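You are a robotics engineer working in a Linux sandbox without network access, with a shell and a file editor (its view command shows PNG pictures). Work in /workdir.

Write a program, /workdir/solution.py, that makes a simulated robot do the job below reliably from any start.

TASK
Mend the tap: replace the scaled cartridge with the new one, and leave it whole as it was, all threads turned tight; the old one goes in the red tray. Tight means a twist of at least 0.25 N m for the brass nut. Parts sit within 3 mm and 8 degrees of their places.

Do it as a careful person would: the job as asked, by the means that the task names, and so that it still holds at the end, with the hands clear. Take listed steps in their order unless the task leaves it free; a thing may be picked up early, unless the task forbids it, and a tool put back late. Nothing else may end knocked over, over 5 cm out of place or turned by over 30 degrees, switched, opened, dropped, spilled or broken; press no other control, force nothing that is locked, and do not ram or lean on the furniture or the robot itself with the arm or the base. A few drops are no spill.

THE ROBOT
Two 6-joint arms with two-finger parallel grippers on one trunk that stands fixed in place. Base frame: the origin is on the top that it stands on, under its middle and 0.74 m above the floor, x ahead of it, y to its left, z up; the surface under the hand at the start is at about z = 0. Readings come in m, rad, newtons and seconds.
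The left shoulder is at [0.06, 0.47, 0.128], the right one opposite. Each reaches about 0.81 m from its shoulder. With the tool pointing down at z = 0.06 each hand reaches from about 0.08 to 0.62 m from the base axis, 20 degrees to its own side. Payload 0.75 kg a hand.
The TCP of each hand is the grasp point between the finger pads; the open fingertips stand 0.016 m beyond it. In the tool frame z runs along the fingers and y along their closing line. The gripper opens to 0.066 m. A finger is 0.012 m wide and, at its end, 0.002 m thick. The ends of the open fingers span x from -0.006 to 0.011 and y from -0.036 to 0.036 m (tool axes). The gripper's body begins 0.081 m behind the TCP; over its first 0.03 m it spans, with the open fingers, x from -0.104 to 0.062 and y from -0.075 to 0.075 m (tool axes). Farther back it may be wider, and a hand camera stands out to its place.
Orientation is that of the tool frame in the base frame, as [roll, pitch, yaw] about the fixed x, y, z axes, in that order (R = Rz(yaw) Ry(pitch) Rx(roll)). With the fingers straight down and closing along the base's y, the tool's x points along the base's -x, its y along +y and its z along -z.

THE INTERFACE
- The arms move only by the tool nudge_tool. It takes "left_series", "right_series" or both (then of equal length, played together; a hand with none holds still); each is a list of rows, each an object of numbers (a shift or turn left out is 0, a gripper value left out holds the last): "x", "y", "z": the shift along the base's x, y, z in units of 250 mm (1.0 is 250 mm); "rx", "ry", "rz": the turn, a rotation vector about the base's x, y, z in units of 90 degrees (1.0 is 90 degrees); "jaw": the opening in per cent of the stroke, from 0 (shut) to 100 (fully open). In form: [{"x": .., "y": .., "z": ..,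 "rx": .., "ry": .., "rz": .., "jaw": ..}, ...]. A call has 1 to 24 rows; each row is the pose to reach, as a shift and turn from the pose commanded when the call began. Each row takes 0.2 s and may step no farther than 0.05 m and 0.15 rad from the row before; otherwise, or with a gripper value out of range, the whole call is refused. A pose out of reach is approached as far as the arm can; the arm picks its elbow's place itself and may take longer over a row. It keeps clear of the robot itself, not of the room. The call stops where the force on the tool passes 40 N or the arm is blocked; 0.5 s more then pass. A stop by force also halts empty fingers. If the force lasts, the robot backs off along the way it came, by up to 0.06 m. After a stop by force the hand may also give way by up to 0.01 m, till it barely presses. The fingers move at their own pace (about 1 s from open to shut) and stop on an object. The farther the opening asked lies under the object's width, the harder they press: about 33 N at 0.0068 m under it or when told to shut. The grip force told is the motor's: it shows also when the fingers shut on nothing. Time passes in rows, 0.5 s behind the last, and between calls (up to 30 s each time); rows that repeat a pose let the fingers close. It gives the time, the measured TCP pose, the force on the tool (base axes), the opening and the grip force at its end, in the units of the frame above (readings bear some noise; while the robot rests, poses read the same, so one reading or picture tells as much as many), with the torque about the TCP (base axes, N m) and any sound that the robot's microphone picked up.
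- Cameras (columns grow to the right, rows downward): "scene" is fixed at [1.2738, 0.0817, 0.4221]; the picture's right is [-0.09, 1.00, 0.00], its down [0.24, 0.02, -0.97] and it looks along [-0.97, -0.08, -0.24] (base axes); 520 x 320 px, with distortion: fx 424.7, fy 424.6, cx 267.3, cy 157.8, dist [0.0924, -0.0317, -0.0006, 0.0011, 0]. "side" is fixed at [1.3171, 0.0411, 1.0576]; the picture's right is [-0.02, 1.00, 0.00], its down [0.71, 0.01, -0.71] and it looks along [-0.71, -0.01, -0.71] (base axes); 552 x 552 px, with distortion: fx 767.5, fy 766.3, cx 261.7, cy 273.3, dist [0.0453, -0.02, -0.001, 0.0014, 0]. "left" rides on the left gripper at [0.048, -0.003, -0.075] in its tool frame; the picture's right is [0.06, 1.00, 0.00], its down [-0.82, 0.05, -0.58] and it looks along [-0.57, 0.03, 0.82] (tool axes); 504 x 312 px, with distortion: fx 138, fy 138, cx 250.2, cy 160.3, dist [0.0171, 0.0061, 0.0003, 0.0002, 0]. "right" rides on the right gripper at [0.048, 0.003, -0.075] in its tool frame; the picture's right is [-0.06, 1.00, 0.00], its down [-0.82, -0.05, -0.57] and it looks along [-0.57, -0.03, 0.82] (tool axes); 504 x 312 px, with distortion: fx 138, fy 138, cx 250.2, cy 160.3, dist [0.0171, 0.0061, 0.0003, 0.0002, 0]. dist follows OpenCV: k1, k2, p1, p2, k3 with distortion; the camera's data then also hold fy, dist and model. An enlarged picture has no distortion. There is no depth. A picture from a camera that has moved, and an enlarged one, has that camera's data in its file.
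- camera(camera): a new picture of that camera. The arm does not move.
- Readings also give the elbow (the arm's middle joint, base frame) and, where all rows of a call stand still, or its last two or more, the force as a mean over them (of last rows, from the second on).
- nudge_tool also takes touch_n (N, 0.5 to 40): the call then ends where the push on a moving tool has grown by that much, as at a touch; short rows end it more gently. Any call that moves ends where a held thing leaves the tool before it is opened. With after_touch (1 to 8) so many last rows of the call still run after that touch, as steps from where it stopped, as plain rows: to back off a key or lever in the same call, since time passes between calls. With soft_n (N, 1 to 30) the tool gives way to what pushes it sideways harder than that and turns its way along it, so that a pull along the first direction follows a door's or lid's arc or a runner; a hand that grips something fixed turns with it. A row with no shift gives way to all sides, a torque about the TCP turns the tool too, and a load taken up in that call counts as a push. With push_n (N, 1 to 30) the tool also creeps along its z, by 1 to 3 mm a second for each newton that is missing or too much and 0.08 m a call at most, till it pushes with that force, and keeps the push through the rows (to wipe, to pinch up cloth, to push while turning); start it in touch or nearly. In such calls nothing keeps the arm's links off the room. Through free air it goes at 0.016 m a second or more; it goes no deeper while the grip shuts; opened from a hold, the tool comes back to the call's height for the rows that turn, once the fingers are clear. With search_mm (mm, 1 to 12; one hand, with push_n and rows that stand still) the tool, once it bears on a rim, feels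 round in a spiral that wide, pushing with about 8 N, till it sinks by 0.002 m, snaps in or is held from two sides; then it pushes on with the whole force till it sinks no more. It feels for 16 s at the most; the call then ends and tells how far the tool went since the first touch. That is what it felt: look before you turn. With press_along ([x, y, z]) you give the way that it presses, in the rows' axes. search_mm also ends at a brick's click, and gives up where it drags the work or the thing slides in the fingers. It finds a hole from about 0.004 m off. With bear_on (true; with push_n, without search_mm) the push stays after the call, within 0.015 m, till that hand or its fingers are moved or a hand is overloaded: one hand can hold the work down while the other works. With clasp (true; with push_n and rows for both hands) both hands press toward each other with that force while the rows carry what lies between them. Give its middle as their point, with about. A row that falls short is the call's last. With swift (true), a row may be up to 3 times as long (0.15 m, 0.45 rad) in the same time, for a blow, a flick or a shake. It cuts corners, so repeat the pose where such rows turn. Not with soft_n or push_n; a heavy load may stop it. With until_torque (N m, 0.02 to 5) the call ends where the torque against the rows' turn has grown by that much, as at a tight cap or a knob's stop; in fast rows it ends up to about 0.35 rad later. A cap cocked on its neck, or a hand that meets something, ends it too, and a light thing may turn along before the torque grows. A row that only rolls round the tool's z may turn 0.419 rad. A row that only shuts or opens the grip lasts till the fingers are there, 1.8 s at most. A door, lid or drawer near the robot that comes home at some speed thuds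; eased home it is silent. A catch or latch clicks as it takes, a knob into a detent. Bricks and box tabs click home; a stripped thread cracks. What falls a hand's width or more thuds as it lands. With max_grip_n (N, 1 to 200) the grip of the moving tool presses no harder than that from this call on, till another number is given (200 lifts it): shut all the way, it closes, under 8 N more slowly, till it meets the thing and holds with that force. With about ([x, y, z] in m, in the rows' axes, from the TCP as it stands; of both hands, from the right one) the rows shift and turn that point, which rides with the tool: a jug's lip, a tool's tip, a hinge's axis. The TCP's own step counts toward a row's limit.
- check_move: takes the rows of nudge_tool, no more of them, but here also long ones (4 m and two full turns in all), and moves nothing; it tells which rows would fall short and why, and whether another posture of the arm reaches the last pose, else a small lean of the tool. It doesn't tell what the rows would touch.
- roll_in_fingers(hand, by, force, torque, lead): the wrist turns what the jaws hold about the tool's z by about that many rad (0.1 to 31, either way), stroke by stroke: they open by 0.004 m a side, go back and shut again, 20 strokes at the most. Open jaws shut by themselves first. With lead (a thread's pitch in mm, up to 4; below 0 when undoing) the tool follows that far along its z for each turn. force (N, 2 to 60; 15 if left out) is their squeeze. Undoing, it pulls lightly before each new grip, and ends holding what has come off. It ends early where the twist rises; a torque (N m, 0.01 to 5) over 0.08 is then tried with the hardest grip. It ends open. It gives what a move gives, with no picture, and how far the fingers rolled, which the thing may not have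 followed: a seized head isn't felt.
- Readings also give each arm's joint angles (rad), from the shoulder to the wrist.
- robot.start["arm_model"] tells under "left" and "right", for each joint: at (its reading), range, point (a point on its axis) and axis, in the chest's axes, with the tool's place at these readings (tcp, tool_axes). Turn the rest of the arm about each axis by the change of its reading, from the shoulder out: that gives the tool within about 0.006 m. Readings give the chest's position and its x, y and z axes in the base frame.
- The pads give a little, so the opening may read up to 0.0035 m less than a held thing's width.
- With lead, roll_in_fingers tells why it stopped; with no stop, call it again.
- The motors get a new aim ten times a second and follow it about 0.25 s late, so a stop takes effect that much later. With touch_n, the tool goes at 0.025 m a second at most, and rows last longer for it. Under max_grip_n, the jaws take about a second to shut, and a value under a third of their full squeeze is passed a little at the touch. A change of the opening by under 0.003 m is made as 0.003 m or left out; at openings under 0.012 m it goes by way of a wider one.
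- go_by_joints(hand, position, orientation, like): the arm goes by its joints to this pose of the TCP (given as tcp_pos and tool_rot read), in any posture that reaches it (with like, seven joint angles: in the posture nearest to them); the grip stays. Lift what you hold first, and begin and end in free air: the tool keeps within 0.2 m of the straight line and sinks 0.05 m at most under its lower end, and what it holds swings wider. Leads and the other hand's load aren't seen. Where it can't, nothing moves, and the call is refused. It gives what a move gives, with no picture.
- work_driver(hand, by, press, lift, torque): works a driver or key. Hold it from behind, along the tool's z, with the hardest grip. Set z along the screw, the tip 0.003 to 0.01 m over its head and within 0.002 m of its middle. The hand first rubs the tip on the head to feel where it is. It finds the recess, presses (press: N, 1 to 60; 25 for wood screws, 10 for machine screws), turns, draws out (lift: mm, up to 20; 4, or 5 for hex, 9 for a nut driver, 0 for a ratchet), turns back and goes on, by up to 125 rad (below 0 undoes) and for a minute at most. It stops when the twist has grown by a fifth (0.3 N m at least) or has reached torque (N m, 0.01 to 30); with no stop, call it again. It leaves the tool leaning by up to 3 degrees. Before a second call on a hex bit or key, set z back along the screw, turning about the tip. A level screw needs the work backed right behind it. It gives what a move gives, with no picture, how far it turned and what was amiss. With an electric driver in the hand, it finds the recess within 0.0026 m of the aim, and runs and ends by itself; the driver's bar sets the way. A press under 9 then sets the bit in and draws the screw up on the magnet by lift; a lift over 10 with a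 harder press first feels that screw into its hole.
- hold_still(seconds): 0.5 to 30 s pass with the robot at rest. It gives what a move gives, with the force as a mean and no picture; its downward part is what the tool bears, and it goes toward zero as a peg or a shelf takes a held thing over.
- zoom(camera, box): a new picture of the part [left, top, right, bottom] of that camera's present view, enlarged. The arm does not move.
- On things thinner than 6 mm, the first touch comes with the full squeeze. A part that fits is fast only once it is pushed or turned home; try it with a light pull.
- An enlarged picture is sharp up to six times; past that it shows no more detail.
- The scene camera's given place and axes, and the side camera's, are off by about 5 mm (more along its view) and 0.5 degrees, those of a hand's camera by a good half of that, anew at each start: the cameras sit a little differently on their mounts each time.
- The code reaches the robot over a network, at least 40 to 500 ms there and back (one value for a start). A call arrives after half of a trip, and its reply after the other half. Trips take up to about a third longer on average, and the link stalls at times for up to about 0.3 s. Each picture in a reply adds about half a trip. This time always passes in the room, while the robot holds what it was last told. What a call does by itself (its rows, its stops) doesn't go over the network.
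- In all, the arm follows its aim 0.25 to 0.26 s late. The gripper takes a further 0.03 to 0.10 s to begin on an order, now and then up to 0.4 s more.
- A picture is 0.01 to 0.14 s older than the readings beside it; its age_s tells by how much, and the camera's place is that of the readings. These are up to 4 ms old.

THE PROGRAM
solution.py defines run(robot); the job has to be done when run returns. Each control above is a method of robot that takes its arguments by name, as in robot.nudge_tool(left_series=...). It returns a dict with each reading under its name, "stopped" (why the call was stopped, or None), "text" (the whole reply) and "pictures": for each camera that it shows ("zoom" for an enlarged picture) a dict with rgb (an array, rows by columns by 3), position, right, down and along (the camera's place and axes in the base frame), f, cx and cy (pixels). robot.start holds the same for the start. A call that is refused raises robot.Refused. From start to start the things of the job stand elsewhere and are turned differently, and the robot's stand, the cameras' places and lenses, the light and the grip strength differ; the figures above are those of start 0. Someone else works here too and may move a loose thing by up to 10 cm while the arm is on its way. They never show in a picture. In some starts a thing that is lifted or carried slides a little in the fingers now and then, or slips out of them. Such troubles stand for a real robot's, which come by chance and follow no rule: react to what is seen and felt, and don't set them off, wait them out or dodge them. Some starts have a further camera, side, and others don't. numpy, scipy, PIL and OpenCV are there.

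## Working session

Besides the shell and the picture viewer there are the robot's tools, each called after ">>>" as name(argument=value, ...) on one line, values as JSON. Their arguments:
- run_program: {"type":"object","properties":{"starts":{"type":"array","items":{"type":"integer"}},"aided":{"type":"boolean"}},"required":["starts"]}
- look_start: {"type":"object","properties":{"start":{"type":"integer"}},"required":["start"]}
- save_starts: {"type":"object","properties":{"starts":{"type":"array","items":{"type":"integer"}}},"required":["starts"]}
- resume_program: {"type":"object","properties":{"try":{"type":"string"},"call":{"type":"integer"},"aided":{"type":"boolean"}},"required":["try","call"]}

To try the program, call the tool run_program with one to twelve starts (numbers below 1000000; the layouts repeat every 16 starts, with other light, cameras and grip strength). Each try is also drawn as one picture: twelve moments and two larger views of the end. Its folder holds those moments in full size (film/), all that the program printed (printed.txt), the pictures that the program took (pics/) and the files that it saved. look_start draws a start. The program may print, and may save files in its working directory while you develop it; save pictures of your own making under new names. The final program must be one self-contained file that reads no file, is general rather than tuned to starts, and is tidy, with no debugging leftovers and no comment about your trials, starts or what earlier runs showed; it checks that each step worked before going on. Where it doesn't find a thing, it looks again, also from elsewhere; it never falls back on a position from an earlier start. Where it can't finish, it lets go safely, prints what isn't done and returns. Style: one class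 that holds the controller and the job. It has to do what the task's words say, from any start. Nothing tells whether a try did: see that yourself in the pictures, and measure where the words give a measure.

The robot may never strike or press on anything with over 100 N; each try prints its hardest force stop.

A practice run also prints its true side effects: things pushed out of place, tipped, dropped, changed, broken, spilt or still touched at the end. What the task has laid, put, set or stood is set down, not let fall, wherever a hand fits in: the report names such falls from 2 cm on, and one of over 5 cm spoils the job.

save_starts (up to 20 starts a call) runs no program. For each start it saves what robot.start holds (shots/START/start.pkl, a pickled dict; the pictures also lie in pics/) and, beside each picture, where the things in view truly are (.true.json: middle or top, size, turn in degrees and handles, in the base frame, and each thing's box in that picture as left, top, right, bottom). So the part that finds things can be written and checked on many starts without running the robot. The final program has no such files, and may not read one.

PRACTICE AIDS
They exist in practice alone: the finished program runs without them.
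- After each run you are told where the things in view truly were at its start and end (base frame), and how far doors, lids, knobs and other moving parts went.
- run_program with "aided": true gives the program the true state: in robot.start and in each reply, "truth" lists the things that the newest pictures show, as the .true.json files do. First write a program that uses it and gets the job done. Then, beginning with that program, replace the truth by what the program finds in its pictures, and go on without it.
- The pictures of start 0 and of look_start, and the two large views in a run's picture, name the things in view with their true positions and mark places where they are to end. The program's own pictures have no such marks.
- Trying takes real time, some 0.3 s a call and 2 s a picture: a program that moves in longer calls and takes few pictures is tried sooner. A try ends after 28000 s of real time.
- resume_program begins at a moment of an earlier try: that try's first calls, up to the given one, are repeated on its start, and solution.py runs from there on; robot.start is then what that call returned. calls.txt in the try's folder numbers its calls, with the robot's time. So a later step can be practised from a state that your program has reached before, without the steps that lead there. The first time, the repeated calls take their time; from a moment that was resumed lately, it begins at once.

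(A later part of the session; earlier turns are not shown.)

```bash
cd /workdir && wc -l src/*.py && cat src/1_head.py src/2_vision.py
```

```text
  247 src/1_head.py
  322 src/2_vision.py
  268 src/3_arm.py
  267 src/4_plan.py
  274 src/5_see.py
  340 src/6_job.py
 1718 total
"""Mend the tap: lever, dome and nut off, scaled cartridge to the tray, new one in, all back on."""
from collections import namedtuple
from contextlib import suppress
from functools import lru_cache

import cv2
import numpy as np
from scipy.ndimage import gaussian_filter1d
from scipy.spatial.transform import Rotation

UP = np.array([0.0, 0.0, 1.0])
TURN = 2 * np.pi
OLD, NEW = "old cartridge", "new cartridge"

# ---- The things of the job (m). The tap's frame is on its axis, with x along the spout. ----

# Length, width, foot, top, edge radius, step between the points at which an edge is measured.
BOXES = {"mat": (0.5, 0.22, 0.0, 0.008, 0.001, 0.008),
         "plate": (0.14, 0.11, 0.008, 0.024, 0.0015, 0.004),
         "tray": (0.095, 0.1155, 0.008, 0.028, 0.0015, 0.005)}
MAT_TOP, TRAY_FLOOR, PLATE_TOP, NECK_TOP, STEM_TOP = 0.008, 0.012, 0.024, 0.1, 0.136
THREAD_LENGTH, THREAD_TURNS, HUB_TOP = 0.004, 2.6, 0.025
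# The leaflet's face leans back from its front edge, which its x runs along, onto a prop.
LEAFLET_WIDTH, LEAFLET_SLOPE, LEAFLET_PROP = 0.42, np.array([0, 0.152, 0.265]), np.array([0, -0.041, 0.265])

# A solid is a box with rounded upright edges: middle x and y, half x and y, radius, foot, top.
SOLIDS = {"plate": [(0, 0, 0.07, 0.055, 0, 0, PLATE_TOP)],
          "body": [(0, 0, 0, 0, 0.029, 0, 0.088), (0, 0, 0, 0, 0.0215, 0, NECK_TOP)],
          "spout": [(0.048, 0, 0.028, 0.016, 0, 0.043, 0.069), (0.1, 0, 0.026, 0.016, 0, 0.05, 0.078)],
          "tray": [(side * x, side * y, 0.0475 - x, 0.058 - y, 0, 0, 0.028)
                   for x, y in ((0.045, 0), (0, 0.0555)) for side in (-1, 1)],
          "lever": [(0, 0, 0, 0, 0.023, 0, HUB_TOP), (0.04, 0, 0.02, 0.01, 0, 0.018, 0.03),
                    (0.078, 0, 0.017, 0.01, 0, 0.024, 0.035)],
          "dome": [(0, 0, 0, 0, 0.028, 0, 0.032)],
          "nut": [(0, 0, 0, 0, 0.025, 0, 0.02)],
          OLD: [(0, 0, 0, 0, 0.0175, 0, 0.035), (0, 0, 0, 0, 0.012, 0.035, 0.042), (0, 0, 0.0045, 0.0045, 0, 0.042, 0.062)]}
SOLIDS[NEW] = SOLIDS[OLD]

# A part's frame is at the middle of its foot.
#   middle, size: a ball that holds it.       period: the turn after which it looks the same.
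#   seat: its height on the tap.              leeway: how much higher it may look when just set on.
#   entry: the height that it must clear there.
#   grips: the pads' middle, the width that the jaws then read, and the number of ways round; the first is for the tap.
#   steepest: how far the hand may lean at the tap.
#   attitudes: turns about x, then y, in which it can be let go, best first; from under 1 rad it tips upright.
Part = namedtuple("Part", "middle size period seat leeway entry grips steepest attitudes")
ROUND_ATTITUDES = [(0, 0), (0, 0.5), (0, 0.9), (0, TURN / 4), (0, TURN / 2)]
CARTRIDGE = Part(0.027 * UP, 0.035, TURN / 4, 0.074, 0.002, NECK_TOP, [(0.0535 * UP, 0.0077, 4), (0.021 * UP, 0.034, 24)],
                 0.45, [(0, 0), (0, TURN / 4)])
PARTS = {"lever": Part(np.array([0.015, 0, 0.016]), 0.075, TURN, 0.122, 0.006, STEM_TOP,
                       [(0.013 * UP, 0.0453, 24), (0.005 * UP, 0.0453, 24)]
                       + [((x, 0, z), 0.019, 2) for x, z in ((0.04, 0.023), (0.04, 0.017), (0.075, 0.028), (0.075, 0.021))],
                       0.3, [(0, 0), (0, -0.5), (0.5, 0), (-0.5, 0), (0, -0.9), (0.8, 0), (-0.8, 0),
                             (TURN / 4, 0), (-TURN / 4, 0), (TURN / 4, -0.6), (-TURN / 4, -0.6), (0, 3.02)]),
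         "dome": Part(0.016 * UP, 0.032, 0, 0.088, 0.003, STEM_TOP, [(0.016 * UP, 0.0552, 24)], 0.3, ROUND_ATTITUDES),
         "nut": Part(0.01 * UP, 0.028, 0, 0.092, 0.007, STEM_TOP, [(z * UP, 0.0487, 24) for z in (0.0115, 0.007)], 0.3, ROUND_ATTITUDES),
         OLD: CARTRIDGE._replace(steepest=0.3), NEW: CARTRIDGE}
Grasp = namedtuple("Grasp", "tool width")  # the tool's pose in a part's frame; what the jaws then read
TIGHT = 0.4  # N m
SURE = 0.55  # the likeness from which a thing counts as seen

# ---- The robot ----

JAW, PAD, WRIST, UPPER_ARM, FOREARM = 0.066, 0.008, 0.2, 0.306, 0.3
ROLL_LIMIT = 2.85
# The corners of a finger as the hand's camera sees it; y counts from its pad.
FINGER = np.array([[0.008, -0.001, 0.017], [0.008, 0.004, 0.017], [0.014, 0.02, -0.03], [0.018, 0.045, -0.06],
                   [-0.06, 0.07, -0.1], [-0.06, -0.001, -0.1], [-0.008, -0.001, 0.017]])
STIFFNESS = np.array([43, 265, 227, 10, 37, 10.0])
# How far the command leads each joint (rad) while it goes back and while it goes on.
SLACK = np.array([[-2.4, 0, -13, -2, -3, -4.5], [1.5, -3, 0.5, 2, 4, 4]]) / 1000
SLACK_PER_M = np.array([[0, -94, 0, 0, 0, 0], [0] * 6]) / 1000

# The state of the Kalman filter, as spreads at the start: joint offsets, errors of the cameras'
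# mounts, places (x, y, yaw) of the boxes, and what is left over in a single picture.
SPREADS = {"left": [0.03, 0.02, 0.03, 0.06, 0.05, 0.02], "right": [0.03, 0.02, 0.03, 0.06, 0.05, 0.02],
           "left eye": [0.002] * 3 + [0.005] * 3, "right eye": [0.002] * 3 + [0.005] * 3,
           "scene": [0.005, 0.005, 0.01] + [0.008] * 3, "side": [0.005, 0.005, 0.01] + [0.008] * 3,
           "mat": [0.004, 0.004, 0.02], "plate": [0.004, 0.004, 0.02], "tray": [0.008, 0.008, 0.05],
           "jitter": [0.0004] * 3 + [0.001] * 3}
ENDS = np.cumsum([len(spread) for spread in SPREADS.values()])
AT = {name: slice(end - len(spread), end) for (name, spread), end in zip(SPREADS.items(), ENDS)}
STATES = ENDS[-1]


class Retry(Exception):
    """A step went amiss and may be begun again."""


class GiveUp(Exception):
    """The job can't be finished."""


# ---- Geometry. Poses are 4 x 4 matrices; most helpers also take stacks of them. ----

def length(v):
    return np.linalg.norm(v, axis=-1)


def unit(v):
    return v / np.maximum(length(v), 1e-12)[..., None]


def dot(a, b):
    return (a * b).sum(-1)


def vector(*parts):
    return np.stack(np.broadcast_arrays(*parts), -1).astype(float)


def rot(v):
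    v = np.asarray(v, float)
    if v.ndim == 1:
        return cv2.Rodrigues(v)[0]
    return Rotation.from_rotvec(v.reshape(-1, 3)).as_matrix().reshape(v.shape + (3,))


def pose(R=np.eye(3), p=(0, 0, 0)):
    T = np.zeros(np.broadcast_shapes(R.shape[:-2], np.shape(p)[:-1]) + (4, 4))
    T[..., :3, :3], T[..., :3, 3], T[..., 3, 3] = R, p, 1
    return T


def inv(T):
    R = np.swapaxes(T[..., :3, :3], -1, -2)
    return pose(R, -dot(R, T[..., None, :3, 3]))


def put(T, P):
    P = np.asarray(P, float)
    return P @ np.swapaxes(T[..., :3, :3], -1, -2) + (T[..., :3, 3] if P.ndim == 1 else T[..., None, :3, 3])


def flat(x, y, yaw, z=0.0):
    return pose(rot(vector(0, 0, yaw)), vector(x, y, z))


def tilted(attitude):
    return Rotation.from_euler("xy", attitude).as_matrix()


def yaw_of(T):
    return np.arctan2(T[..., 1, 0], T[..., 0, 0])


def nudged(T, x):
    """T shifted by x[:3] and turned about its own origin by x[3:], both in the base's axes."""
    return pose(rot(x[..., 3:]) @ T[..., :3, :3], T[..., :3, 3] + x[..., :3])


def jolted(T, pivot, x):
    """The same, but turned about a point of its own frame."""
    return nudged(T @ pose(p=pivot), x) @ pose(p=-pivot)


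def lifted(T, by):
    return pose(p=vector(0, 0, by)) @ T


def gap(A, B):
    """The nudge that takes A to B."""
    return np.r_[B[:3, 3] - A[:3, 3], Rotation.from_matrix(B[:3, :3] @ A[:3, :3].T).as_rotvec()]


def down(p, heading, lean=0.0):
    """The tool with its pads' middle at p, its fingers down and leaning toward the heading."""
    R = rot(vector(0, 0, heading)) @ rot(vector(0, -lean, 0)) @ np.diag([-1.0, 1.0, -1.0])
    return pose(R, p - PAD * R[..., 2])


def rigid(axes, p):
    u, _, vt = np.linalg.svd(np.array(axes, float).T)
    return pose(u @ vt, p)


def twists(T):
    """Shifts along and turns about the axes of T, as columns (shift at the origin, turn)."""
    R, p = T[:3, :3], T[:3, 3]
    return np.block([[R, np.cross(p, R.T).T], [np.zeros((3, 3)), R]])


def around(n):
    return np.arange(n) * TURN / n


def grid(*axes):
    return np.stack(np.meshgrid(*axes, indexing="ij"), -1).reshape(-1, len(axes)).astype(float)


def circle(r, z, n=24):
    return vector(r * np.cos(around(n)), r * np.sin(around(n)), z)


def outline(solid):
    """Points on the rims of a solid."""
    x, y, half_x, half_y, r, foot, top = solid
    if r:
        return np.vstack([circle(r, foot, 12), circle(r, top, 12), vector(0, 0, [foot, top])])
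    return grid(np.linspace(x - half_x, x + half_x, 3), [y - half_y, y + half_y], [foot, top])


def distance(solid, P, overhang=False):
    """How far the points are outside a solid; what lies under it counts as inside, unless it may overhang."""
    x, y, half_x, half_y, r, foot, top = solid
    a, b = np.abs(P[..., 0] - x) - half_x, np.abs(P[..., 1] - y) - half_y
    side = np.hypot(a.clip(0), b.clip(0)) + np.maximum(a, b).clip(None, 0) - r
    end = np.maximum(foot - P[..., 2], P[..., 2] - top) if overhang else P[..., 2] - top
    return np.hypot(side.clip(0), end.clip(0)) + np.maximum(side, end).clip(None, 0)


@lru_cache(None)
def shape(name):
    return np.vstack([outline(solid) for solid in SOLIDS[name]])


@lru_cache(None)
def hand_points(opening):
    """Points on the outside of the fingers, the gripper's body and the wrist, in the tool frame."""
    fingers = [grid([-0.007 - 0.18 * up, 0.007 + 0.18 * up], side * (opening / 2 + np.array([0, 0.003 + 0.55 * up])), [0.016 - up])
               for side in (-1, 1) for up in (0, 0.008, 0.016, 0.026, 0.038, 0.052, 0.066)]
    rail = grid([-0.03, 0, 0.03], np.linspace(-0.075, 0.075, 7), [-0.081])
    cameras = grid([-0.104, -0.08, -0.055, 0.062], [-0.028, 0, 0.028], [-0.078])
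    return np.vstack(fingers + [rail, cameras, grid([-0.104, 0.062], [-0.028, 0.028], [-0.13]), circle(0.045, -WRIST, 8)])


def opening_for(width):
    return min(width + 0.016, JAW)


@lru_cache(None)
def grasps(name, at_tap=False):
    """The ways to take a part. Each holds rows of tool poses; those in one row hold it alike, by its symmetry."""
    part, found = PARTS[name], []
    leans = np.arange(-21, 21) * 0.15
    for point, width, ways in part.grips[:1] if at_tap else part.grips:
        lean, heading = grid(leans[np.abs(leans) < (part.steepest + 0.01 if at_tap else 4)], around(ways)).T
        tools = down(np.array(point), heading, lean).reshape(-1, ways if part.period < TURN else 1, 4, 4)
        P = put(tools[:, 0], np.vstack([hand_points(width + 0.004), hand_points(opening_for(width))]))
        room = np.min([distance(solid, P, True) for solid in SOLIDS[name]], (0, 2))
        found.append(Grasp(tools[room > 0.0005], width))
    return found


def some(rows, count):
    """The indices of at most so many of the rows, from all over them."""
    return np.random.default_rng(0).permutation(len(rows))[:count]


# ---- Pictures: dicts with rgb, the camera's pose T, its lens and what has been worked out. ----

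def project(pic, P):
    return through_lens(pic, put(inv(pic["T"]), P))


def through_lens(pic, Q):
    z = np.maximum(Q[..., 2], 1e-4)
    x, y = Q[..., 0] / z, Q[..., 1] / z
    if pic["dist"].any():
        k1, k2, p1, p2, k3 = pic["dist"]
        r = np.minimum(x * x + y * y, pic["field"])
        g = 1 + r * (k1 + r * (k2 + r * k3))
        x, y = x * g + 2 * p1 * x * y + p2 * (r + 2 * x * x), y * g + p1 * (r + 2 * y * y) + 2 * p2 * x * y
    return np.stack([x, y], -1) * pic["f"] + pic["c"]


def on_level(pic, uv, z):
    """Where the rays through these pixels meet the height z."""
    seen = (np.asarray(uv, float) - pic["c"]) / pic["f"]
    xy = cv2.undistortPoints(seen.reshape(-1, 1, 2), np.eye(3), pic["dist"]).reshape(-1, 2)
    way, eye = vector(*xy.T, 1) @ pic["T"][:3, :3].T, pic["T"][:3, 3]
    return eye + way * ((z - eye[2]) / way[:, 2].clip(None, -1e-3))[:, None]


def sample(image, uv, how=cv2.INTER_LINEAR):
    uv = uv.astype(np.float32)
    return cv2.remap(image, uv[..., 0], uv[..., 1], how, borderMode=cv2.BORDER_REPLICATE)


def inside(pic, uv, margin=1):
    return ((uv > margin) & (uv < np.array(pic["rgb"].shape[1::-1]) - 1 - margin)).all(-1)


def paint(mask, pic, P):
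    """Marks the hull of the points in the mask."""
    P = P[put(inv(pic["T"]), P)[:, 2] > 0.002]
    if len(P) > 2:
        cv2.fillConvexPoly(mask, cv2.convexHull(project(pic, P).clip(-3000, 3000).round().astype(np.int32)), 1)


def blueness(logs):
    return logs[..., 2] - logs[..., 0]


def redness(logs):
    return logs[..., 0] - logs[..., 1]


def ramp(value, none, full):
    return ((value - none) / (full - none)).clip(0, 1)


# ---- The edges of the mat, the tap's plate and the tray tell the cameras where they are. ----

def box_edges(name, eye):
    """Points on a box's outline as seen from the eye: place, direction, outward, radius, side."""
    long, wide, foot, top, r, step = BOXES[name]
    rows = []
    for side, out in enumerate(circle(1, 0, 4)):
        half, run = (wide / 2, long) if side % 2 else (long / 2, wide)
        along = np.cross(UP, out)
        z = foot + r if eye @ out > half else top - r
        for s in np.linspace(0.01 - run / 2, run / 2 - 0.01, int(run / step)):
            rows.append(np.r_[out * (half - r) + along * s + z * UP, along, out, r, side])
    return np.array(rows)


def limb(E, T, eye):
    """Where the view grazes the rounded edges E of a box at T; their directions; outward."""
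    P, along, out = put(T, E[:, :3]), E[:, 3:6] @ T[:3, :3].T, E[:, 6:9] @ T[:3, :3].T
    across = unit(np.cross(along, P - eye))
    across *= np.where(dot(across, out) < 0, -1, 1)[:, None]
    return P + across * E[:, 9:10], along, across


def edge_score(name, a, b):
    """How much the log colours a inside and b outside look like that box's edge."""
    brighter = (b - a).mean(-1)
    if name == "mat":
        return np.minimum(blueness(a - b) - 0.2, brighter) * (redness(b) < 0.3) * (blueness(a) > 0.25)
    if name == "plate":
        return (blueness(b - a) - 0.12) * (redness(a) < 0.15) * (brighter > -0.3) * (blueness(b) > 0.3)
    return (redness(a - b) - 0.3) * (redness(a) > 0.3)


def find_edges(pic, name, T, reach, mask):
    """Seeks the box's outline within reach pixels: the points found, their pixels and normals,
    and how many were in view."""
    E = box_edges(name, put(inv(T), pic["T"][:3, 3]))
    P, along, across = limb(E, T, pic["T"][:3, 3])
    at = project(pic, P)
    along = unit(project(pic, P + 1e-4 * along) - at)
    normal = along[:, ::-1] * [1, -1]
    normal *= np.sign(dot(normal, project(pic, P + 1e-4 * across) - at))[:, None]
    s = np.arange(-reach - 4, reach + 4.01, 0.5)
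    uv = at[:, None] + s[:, None] * normal[:, None]
    colour = sum(sample(pic["rgb"], uv + k * along[:, None]) for k in (-1, 0, 1)) / 3
    free = inside(pic, uv) & (put(inv(pic["T"]), P)[:, 2:] > 0.01) & (sample(mask, uv, cv2.INTER_NEAREST) == 0)
    free = free & np.roll(free, 5, 1) & np.roll(free, -5, 1) & (np.abs(s) <= reach)
    logs = gaussian_filter1d(np.log(colour + 12), 1.2, axis=1)
    score = edge_score(name, np.roll(logs, 5, 1), np.roll(logs, -5, 1)) * free * (1 - 0.5 * (s / reach) ** 2).clip(0)
    i, j = np.arange(len(E)), score.argmax(1)
    found = score[i, j] > 0.05
    j = j.clip(8, len(s) - 9)
    near = colour[i[:, None], j[:, None] + np.arange(-8, 9)]
    change = np.array([-1.0, 0, 1]) if name == "plate" else (near[:, -3:].mean(1) - near[:, :3].mean(1))[:, None]
    slope = gaussian_filter1d(dot(near, change), 1.3, axis=1, order=1, mode="nearest")
    k = slope[:, 1:-1].argmax(1) + 1
    before, peak, after = slope[i, k - 1], slope[i, k], slope[i, k + 1]
    fine = (0.5 * (before - after) / np.minimum(before - 2 * peak + after, -1e-9)).clip(-1, 1)
    at = at + (s[j] + 0.5 * (k - 8 + fine))[:, None] * normal
    return E[found], at[found], normal[found], int(free[:, len(s) // 2].sum())


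def edge_errors(pic, T, E, at, normal):
    """How far the outline lies from the edges found (pixels), and how that changes as the box moves."""
    P = limb(E, T, pic["T"][:3, 3])[0]
    expected = project(pic, P)
    rate = np.stack([dot(project(pic, P + 1e-5 * way) - expected, normal) / 1e-5 for way in np.eye(3)], 1)
    return dot(expected - at, normal), np.hstack([rate, np.cross(P, rate)])


# ---- Things are found by their looks: points on their edges and on their coloured faces. ----

EDGE, SKEW, BLUE, VIVID, RED, BRASS, DARK, PALE = range(8)


def layers(pic, blur):
    """Per pixel: the direction of an edge (as a doubled angle) and how far it is of each colour."""
    if "layers" not in pic:
        logs = cv2.GaussianBlur(np.log(pic["rgb"] + 20), (0, 0), 0.8)
        dy, dx = np.gradient(logs, axis=(0, 1))
        xx, yy, xy = (cv2.GaussianBlur(dot(a, b), (0, 0), 0.7) for a, b in ((dx, dx), (dy, dy), (dx, dy)))
        strength = xx + yy + 0.04 ** 2
        blue, red, light = blueness(logs), redness(logs), logs.mean(-1)
        pic["layers"] = {0: np.stack([
            (xx - yy) / strength, 2 * xy / strength, ramp(blue, 0.25, 0.5), ramp(logs[..., 2] - logs[..., 1], 0.28, 0.42),
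            ramp(red, 0.3, 0.6), ramp(-blue, 0.2, 0.5) * ramp(red, 0.55, 0.35), ramp(light, 4.1, 3.7),
            ramp(light, 4.3, 4.8) * ramp(np.abs(blue), 0.45, 0.25)], -1).astype(np.float32)}
    if blur not in pic["layers"]:
        pic["layers"][blur] = cv2.GaussianBlur(pic["layers"][0], (0, 0), blur)
    return pic["layers"][blur]


def marks(P, layer, weight, along=UP, faces=(UP, UP), cone=0.0):
    """Rows of a look: place, direction, two faces of which one must face the eye within a cone (its
    cosine), layer and weight (below 0: anything but that colour)."""
    columns = [np.broadcast_to(v, P.shape) for v in (P, along, *faces)]
    return np.hstack(columns + [np.tile([cone, layer, weight / len(P)], (len(P), 1))])


def slanted(slope, n):
    """Directions all round, rising by that angle."""
    return circle(np.cos(slope), np.sin(slope), n)


def rim(r, z, weight, slopes=(0, 1.57), cone=0.0, n=24):
    """A round edge between two faces whose normals rise by these angles."""
    return marks(circle(r, z, n), EDGE, weight, np.cross(UP, circle(1, 0, n)), [slanted(a, n) for a in slopes], cone)


def curve(profile, weight, n=32):
    """A smooth round face (r, z, slope), which shows as an edge where the view grazes it; it has no direction."""
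    return np.vstack([marks(circle(r, z, n), EDGE, 8 * weight / len(profile), 0, [slanted(a, n)] * 2) for r, z, a in profile])


def wall(r, foot, top, weight):
    return curve([(r, z, 0) for z in np.linspace(foot, top, 4)], weight)


def ridge(a, b, weight, faces=(UP, UP), n=6):
    return marks(np.linspace(a, b, n), EDGE, weight, unit(np.subtract(b, a)), faces)


def bar(T, half, weight, n):
    """The long edges of a box at T, and those of its far end."""
    x, y, z = T[:3, :3].T * np.array(half)[:, None]
    rows = []
    for a, b in ((y, z), (z, -y), (-y, -z), (-z, y)):
        rows += [ridge(T[:3, 3] + a + b - 0.8 * x, T[:3, 3] + a + b + 0.8 * x, weight, unit(np.array([a, b])), n),
                 ridge(T[:3, 3] + x + a - 0.6 * b, T[:3, 3] + x + a + 0.6 * b, weight * length(b) / half[0], unit(np.array([a, x])), 3)]
    return np.vstack(rows)


def face(layer, r, z, weight, slope=1.57, n=12):
    return marks(circle(r, z, n), layer, weight, faces=[slanted(slope, n)] * 2, cone=0.15)


def cartridge_look(body):
    return [rim(0.0119, 0.0412, 1), rim(0.012, 0.0345, 0.6, (0.6, 0.6), 0.5), rim(0.017, 0.0346, 1),
            rim(0.0172, 0.0046, 0.5, (0, -1.57)), rim(0.0174, 0.0076, 0.4, (0, 0)), rim(0.0174, 0.0112, 0.4, (0, 0)),
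            wall(0.0175, 0.013, 0.032, 0.6), bar(pose(rot([0, -TURN / 4, 0]), 0.0523 * UP), [0.009, 0.0045, 0.0045], 0.2, 4),
            face(body, 0.015, 0.035, 0.4), face(body, 0.0175, 0.022, 1.5, 0)]


def on_leaflet(*spots):
    """Points given by how far they lie along the leaflet (m) and up it (0 to 1)."""
    return np.array([[x + 0.004, -0.003, 0] + up * LEAFLET_SLOPE for x, up in spots])


LOOKS = {name: np.vstack(rows) for name, rows in {
    "work place": [marks(grid([-0.22, -0.1, 0.1, 0.16, 0.25], [-0.1, -0.07, 0.09], [MAT_TOP]), BLUE, 1),
                   marks(grid(np.linspace(-0.22, 0.25, 8), [-0.135, 0.125], [0]), BLUE, -0.7),
                   marks(grid([-0.255, 0.285], [-0.09, 0, 0.08], [0]), BLUE, -0.4),
                   marks(grid([-0.21, -0.175, -0.14], [-0.02, 0.025, 0.07], [0.025]), RED, 1),
                   marks(grid([-0.055, 0.055], [-0.04, 0.04], [PLATE_TOP]), BLUE, -0.3)],
    "tray": [marks(grid([-0.04, 0, 0.04], [-0.05, 0, 0.05], [0.025]), RED, 1),
             marks(grid([-0.058, 0.058], [-0.05, 0, 0.05], [0.025]), RED, -0.3),
             marks(grid([-0.04, 0, 0.04], [-0.068, 0.068], [0.025]), RED, -0.3)],
    "leaflet": [marks(on_leaflet(*grid([0.062, 0.074], [0.14, 0.23, 0.32]), *grid([0.1, 0.14], [0.13, 0.33]), (-0.076, 0.17),
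                                 (-0.04, 0.1), (-0.02, 0.085), (-0.06, 0.2), (-0.18, 0.615), (-0.15, 0.575)), DARK, 1),
                marks(on_leaflet(*grid(np.linspace(-0.13, 0.19, 6), [0.03, 0.95]), *grid([0.04, -0.09], [0.25, 0.33]),
                                 (0.17, 0.12), (0.17, 0.34), (-0.13, 0.72), (0.1, 0.7), (0, 0.7)), PALE, 1),
                marks(on_leaflet((0.034, 0.71), (0.05, 0.68), (0.067, 0.71)), BRASS, 0.3),
                ridge(*on_leaflet((0.054, 0.13), (0.054, 0.33)), 0.2), ridge(*on_leaflet((-0.2, 1), (0.2, 1)), 0.2),
                ridge(*on_leaflet((0.06, 0.11), (0.145, 0.11)), 0.2), ridge(*on_leaflet((0.06, 0.352), (0.145, 0.352)), 0.2)],
    "lever": [rim(0.0197, 0.025, 0.9, (0.6, 1.57)), rim(0.0228, 0.0205, 0.4, (0, 0.6)), wall(0.023, 0.002, 0.018, 0.4),
              rim(0.0227, 0.0005, 0.9, (0, -1.57)), rim(0.009, 0, 0.6, (-1.57, -1.57), 0.2),
              bar(pose(rot([0, -0.14, 0]), [0.059, 0, 0.0265]), [0.036, 0.0099, 0.003], 0.5, 10),
              marks(np.array([[0.009, 0.006, 0.025]]), RED, 0.1, cone=0.2)],
    "dome": [rim(0.014, 0.032, 1, (1.57, 1.57), 0.1), rim(0.028, 0.024, 0.7, (0, 0.3)), wall(0.028, 0.002, 0.022, 0.5),
             curve([(0.02 + 0.008 * np.cos(a), 0.023 + 0.008 * np.sin(a), a) for a in (0.25, 0.55, 0.85, 1.15)], 0.6),
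             rim(0.028, 0, 1, (0, -1.57)), rim(0.0265, 0, 0.6, (-1.57, -1.57), 0.2),
             rim(0.0138, 0.0288, 0.7, (-1.83, -1.83), 0.78)],
    "nut": [rim(0.0127, 0.02, 1, (1.57, 1.57), 0.1), rim(0.024, 0.02, 1), wall(0.025, 0.003, 0.017, 0.4), rim(0.0247, 0, 1, (0, -1.57)),
            rim(0.0222, 0, 0.6, (-1.57, -1.57), 0.2), rim(0.0127, 0.0165, 0.8, (-1.9, -1.9), 0.68),
            face(BRASS, 0.018, 0.02, 0.6), face(BRASS, 0.023, 0, 0.6, -1.57), face(BRASS, 0.025, 0.01, 0.5, 0)],
    OLD: cartridge_look(BRASS),
    NEW: cartridge_look(VIVID) + [face(PALE, 0.009, 0.042, 0.4), face(RED, 0.0177, 0.009, 0.5, 0)],
}.items()}


def visible(look, eyes):
    """How much each mark of a look counts for eyes at these places in its frame."""
    P = look[:, :3]
    far = np.sqrt(dot(eyes, eyes)[:, None] - 2 * eyes @ P.T + dot(P, P))
    facing = np.maximum(*[eyes @ n.T - dot(n, P) for n in (look[:, 6:9], look[:, 9:12])]) / far
    smooth = ~look[:, 3:6].any(1)
    return np.where(smooth, 1.6 - 10 * np.abs(facing), 8 * (facing - look[:, 12])).clip(0, 1) * np.abs(look[:, 14])


def likeness(pic, look, poses, blur=0):
    """How well the picture shows a thing of that look at each pose: 0 for chance, 1 at best."""
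    if len(poses) > 600:
        return np.concatenate([likeness(pic, look, part, blur) for part in np.array_split(poses, len(poses) // 500 + 1)])
    look, T = look.astype(np.float32), (inv(pic["T"]) @ poses).astype(np.float32)
    weights = visible(look, -dot(np.swapaxes(T[:, :3, :3], 1, 2), T[:, None, :3, 3]))
    i, j = np.nonzero(weights)
    smooth, layer = ~look[:, 3:6].any(1), look[j, 13].astype(int)
    Q = (T[:, :3, :3] @ look[:, :3].T + T[:, :3, 3:])[i, :, j]
    A = (T[:, :3, :3] @ np.where(smooth[:, None], look[:, 6:9], look[:, 3:6]).T)[i, :, j]
    nx, ny = np.where(smooth[j], A.T[:2], np.cross(Q, A).T[:2])
    uv = through_lens(pic, Q)
    seen = inside(pic, uv)
    u, v = (uv + 0.5).astype(int).T * seen
    weight, maps = weights[i, j] * seen * (pic["mask"][v, u] == 0), layers(pic, blur)
    value = maps[v, u, layer]
    value = np.where(layer == EDGE, (value * (nx * nx - ny * ny) + maps[v, u, SKEW] * 2 * nx * ny) / (nx * nx + ny * ny + 1e-12), value)
    value = np.where(look[j, 14] < 0, 1 - value, value)
    total, shown = (np.bincount(i, w, len(poses)) for w in (weight * value, weight))
    return total / np.maximum(shown, 0.8 * weights.sum(1) + 1e-9)


def rating(pics, look, poses, within):
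    """The likeness over several pictures, blurred so that a pose may be off by about so much."""
    far = [np.median(length(poses[:, :3, 3] - pic["T"][:3, 3])) for pic in pics]
    return np.mean([likeness(pic, look, poses, round(min(0.5 * within * pic["f"][0] / d, 8)))
                    for pic, d in zip(pics, far)], 0)


def seek(pics, look, T, steps, counts, pivot=np.zeros(3), axes=np.eye(3), doubt=0.01, tries=2):
    """Seeks a thing so many steps either way from the pose T: three shifts along the axes and three turns
    about them, round its pivot. Going far costs doubt. Gives the fits as (likeness, pose), the best first."""
    random, free = np.random.default_rng(0), np.flatnonzero(steps)
    scale = (np.kron(np.eye(2), axes) * steps)[:, free]

    def merit(x, within):
        return rating(pics, look, jolted(T, pivot, x @ scale.T), within * steps[0]) - doubt * np.log1p(dot(x, x))

    seeds = grid(*[np.arange(-counts[k], counts[k] + 1) for k in free])
    score, fits = merit(seeds, 1), []
    for _ in range(tries):
        x, cov = seeds[score.argmax()], 0.5 * np.eye(len(free))
        score[length(seeds - x) < 2.5] = -1
        for _ in range(9):
            tried = random.multivariate_normal(x, cov, 160)
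            best = tried[np.argsort(-merit(tried, np.sqrt(cov[0, 0])))[:16]]
            cov = 0.15 * cov + 0.85 * (best - x).T @ (best - x) / len(best)
            x = best.mean(0)
        fits.append((merit(x[None], 0)[0], jolted(T, pivot, scale @ x)))
    return sorted(fits, key=lambda fit: -fit[0])


def climb(pics, look, poses, pivot):
    """The pose that fits best, bred from the best of many by ever smaller jolts."""
    random, step = np.random.default_rng(0), 0.003
    poses = poses[np.argsort(-rating(pics, look, poses, 0.004))[:1500]]
    while step > 0.0006:
        jolts = random.normal(size=(len(poses), 6000 // len(poses) + 2, 6)) * np.repeat([0.7 * step, 25 * step], 3)
        jolts[:, 0] = 0
        brood = jolted(poses[:, None], pivot, jolts)
        score = rating(pics, look, brood.reshape(-1, 4, 4), step).reshape(len(poses), -1)
        best = np.argsort(-score.max(1))[:len(poses) * 2 // 5 + 1]
        poses, step = brood[best, score.argmax(1)[best]], 0.78 * step
    return poses[0]


def clutter(pic, P, mask):
    """For a sheet of points 3 mm apart: how full of edges in all directions the unmasked picture is
    around each, as it is at a part but not at a straight edge; and how much of it shows there."""
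    dy, dx = np.gradient(cv2.GaussianBlur(np.log(pic["rgb"] + 20), (0, 0), 0.7), axis=(0, 1))
    xx, yy, xy = dot(dx, dx), dot(dy, dy), dot(dx, dy)
    strength = xx + yy + 0.15 ** 2
    maps = np.stack([xx + yy, xx - yy, 2 * xy, strength], -1) * ((mask == 0) / strength)[..., None]
    uv = project(pic, P)
    shown = inside(pic, uv) & (put(inv(pic["T"]), P)[..., 2] > 0.02)
    disc = cv2.getStructuringElement(cv2.MORPH_ELLIPSE, (19, 19))
    sheet = cv2.filter2D(sample(cv2.GaussianBlur(maps, (0, 0), 1), uv) * shown[..., None], -1, disc / disc.sum())
    return sheet[..., 0] - length(sheet[..., 1:3]), sheet[..., 3]
```

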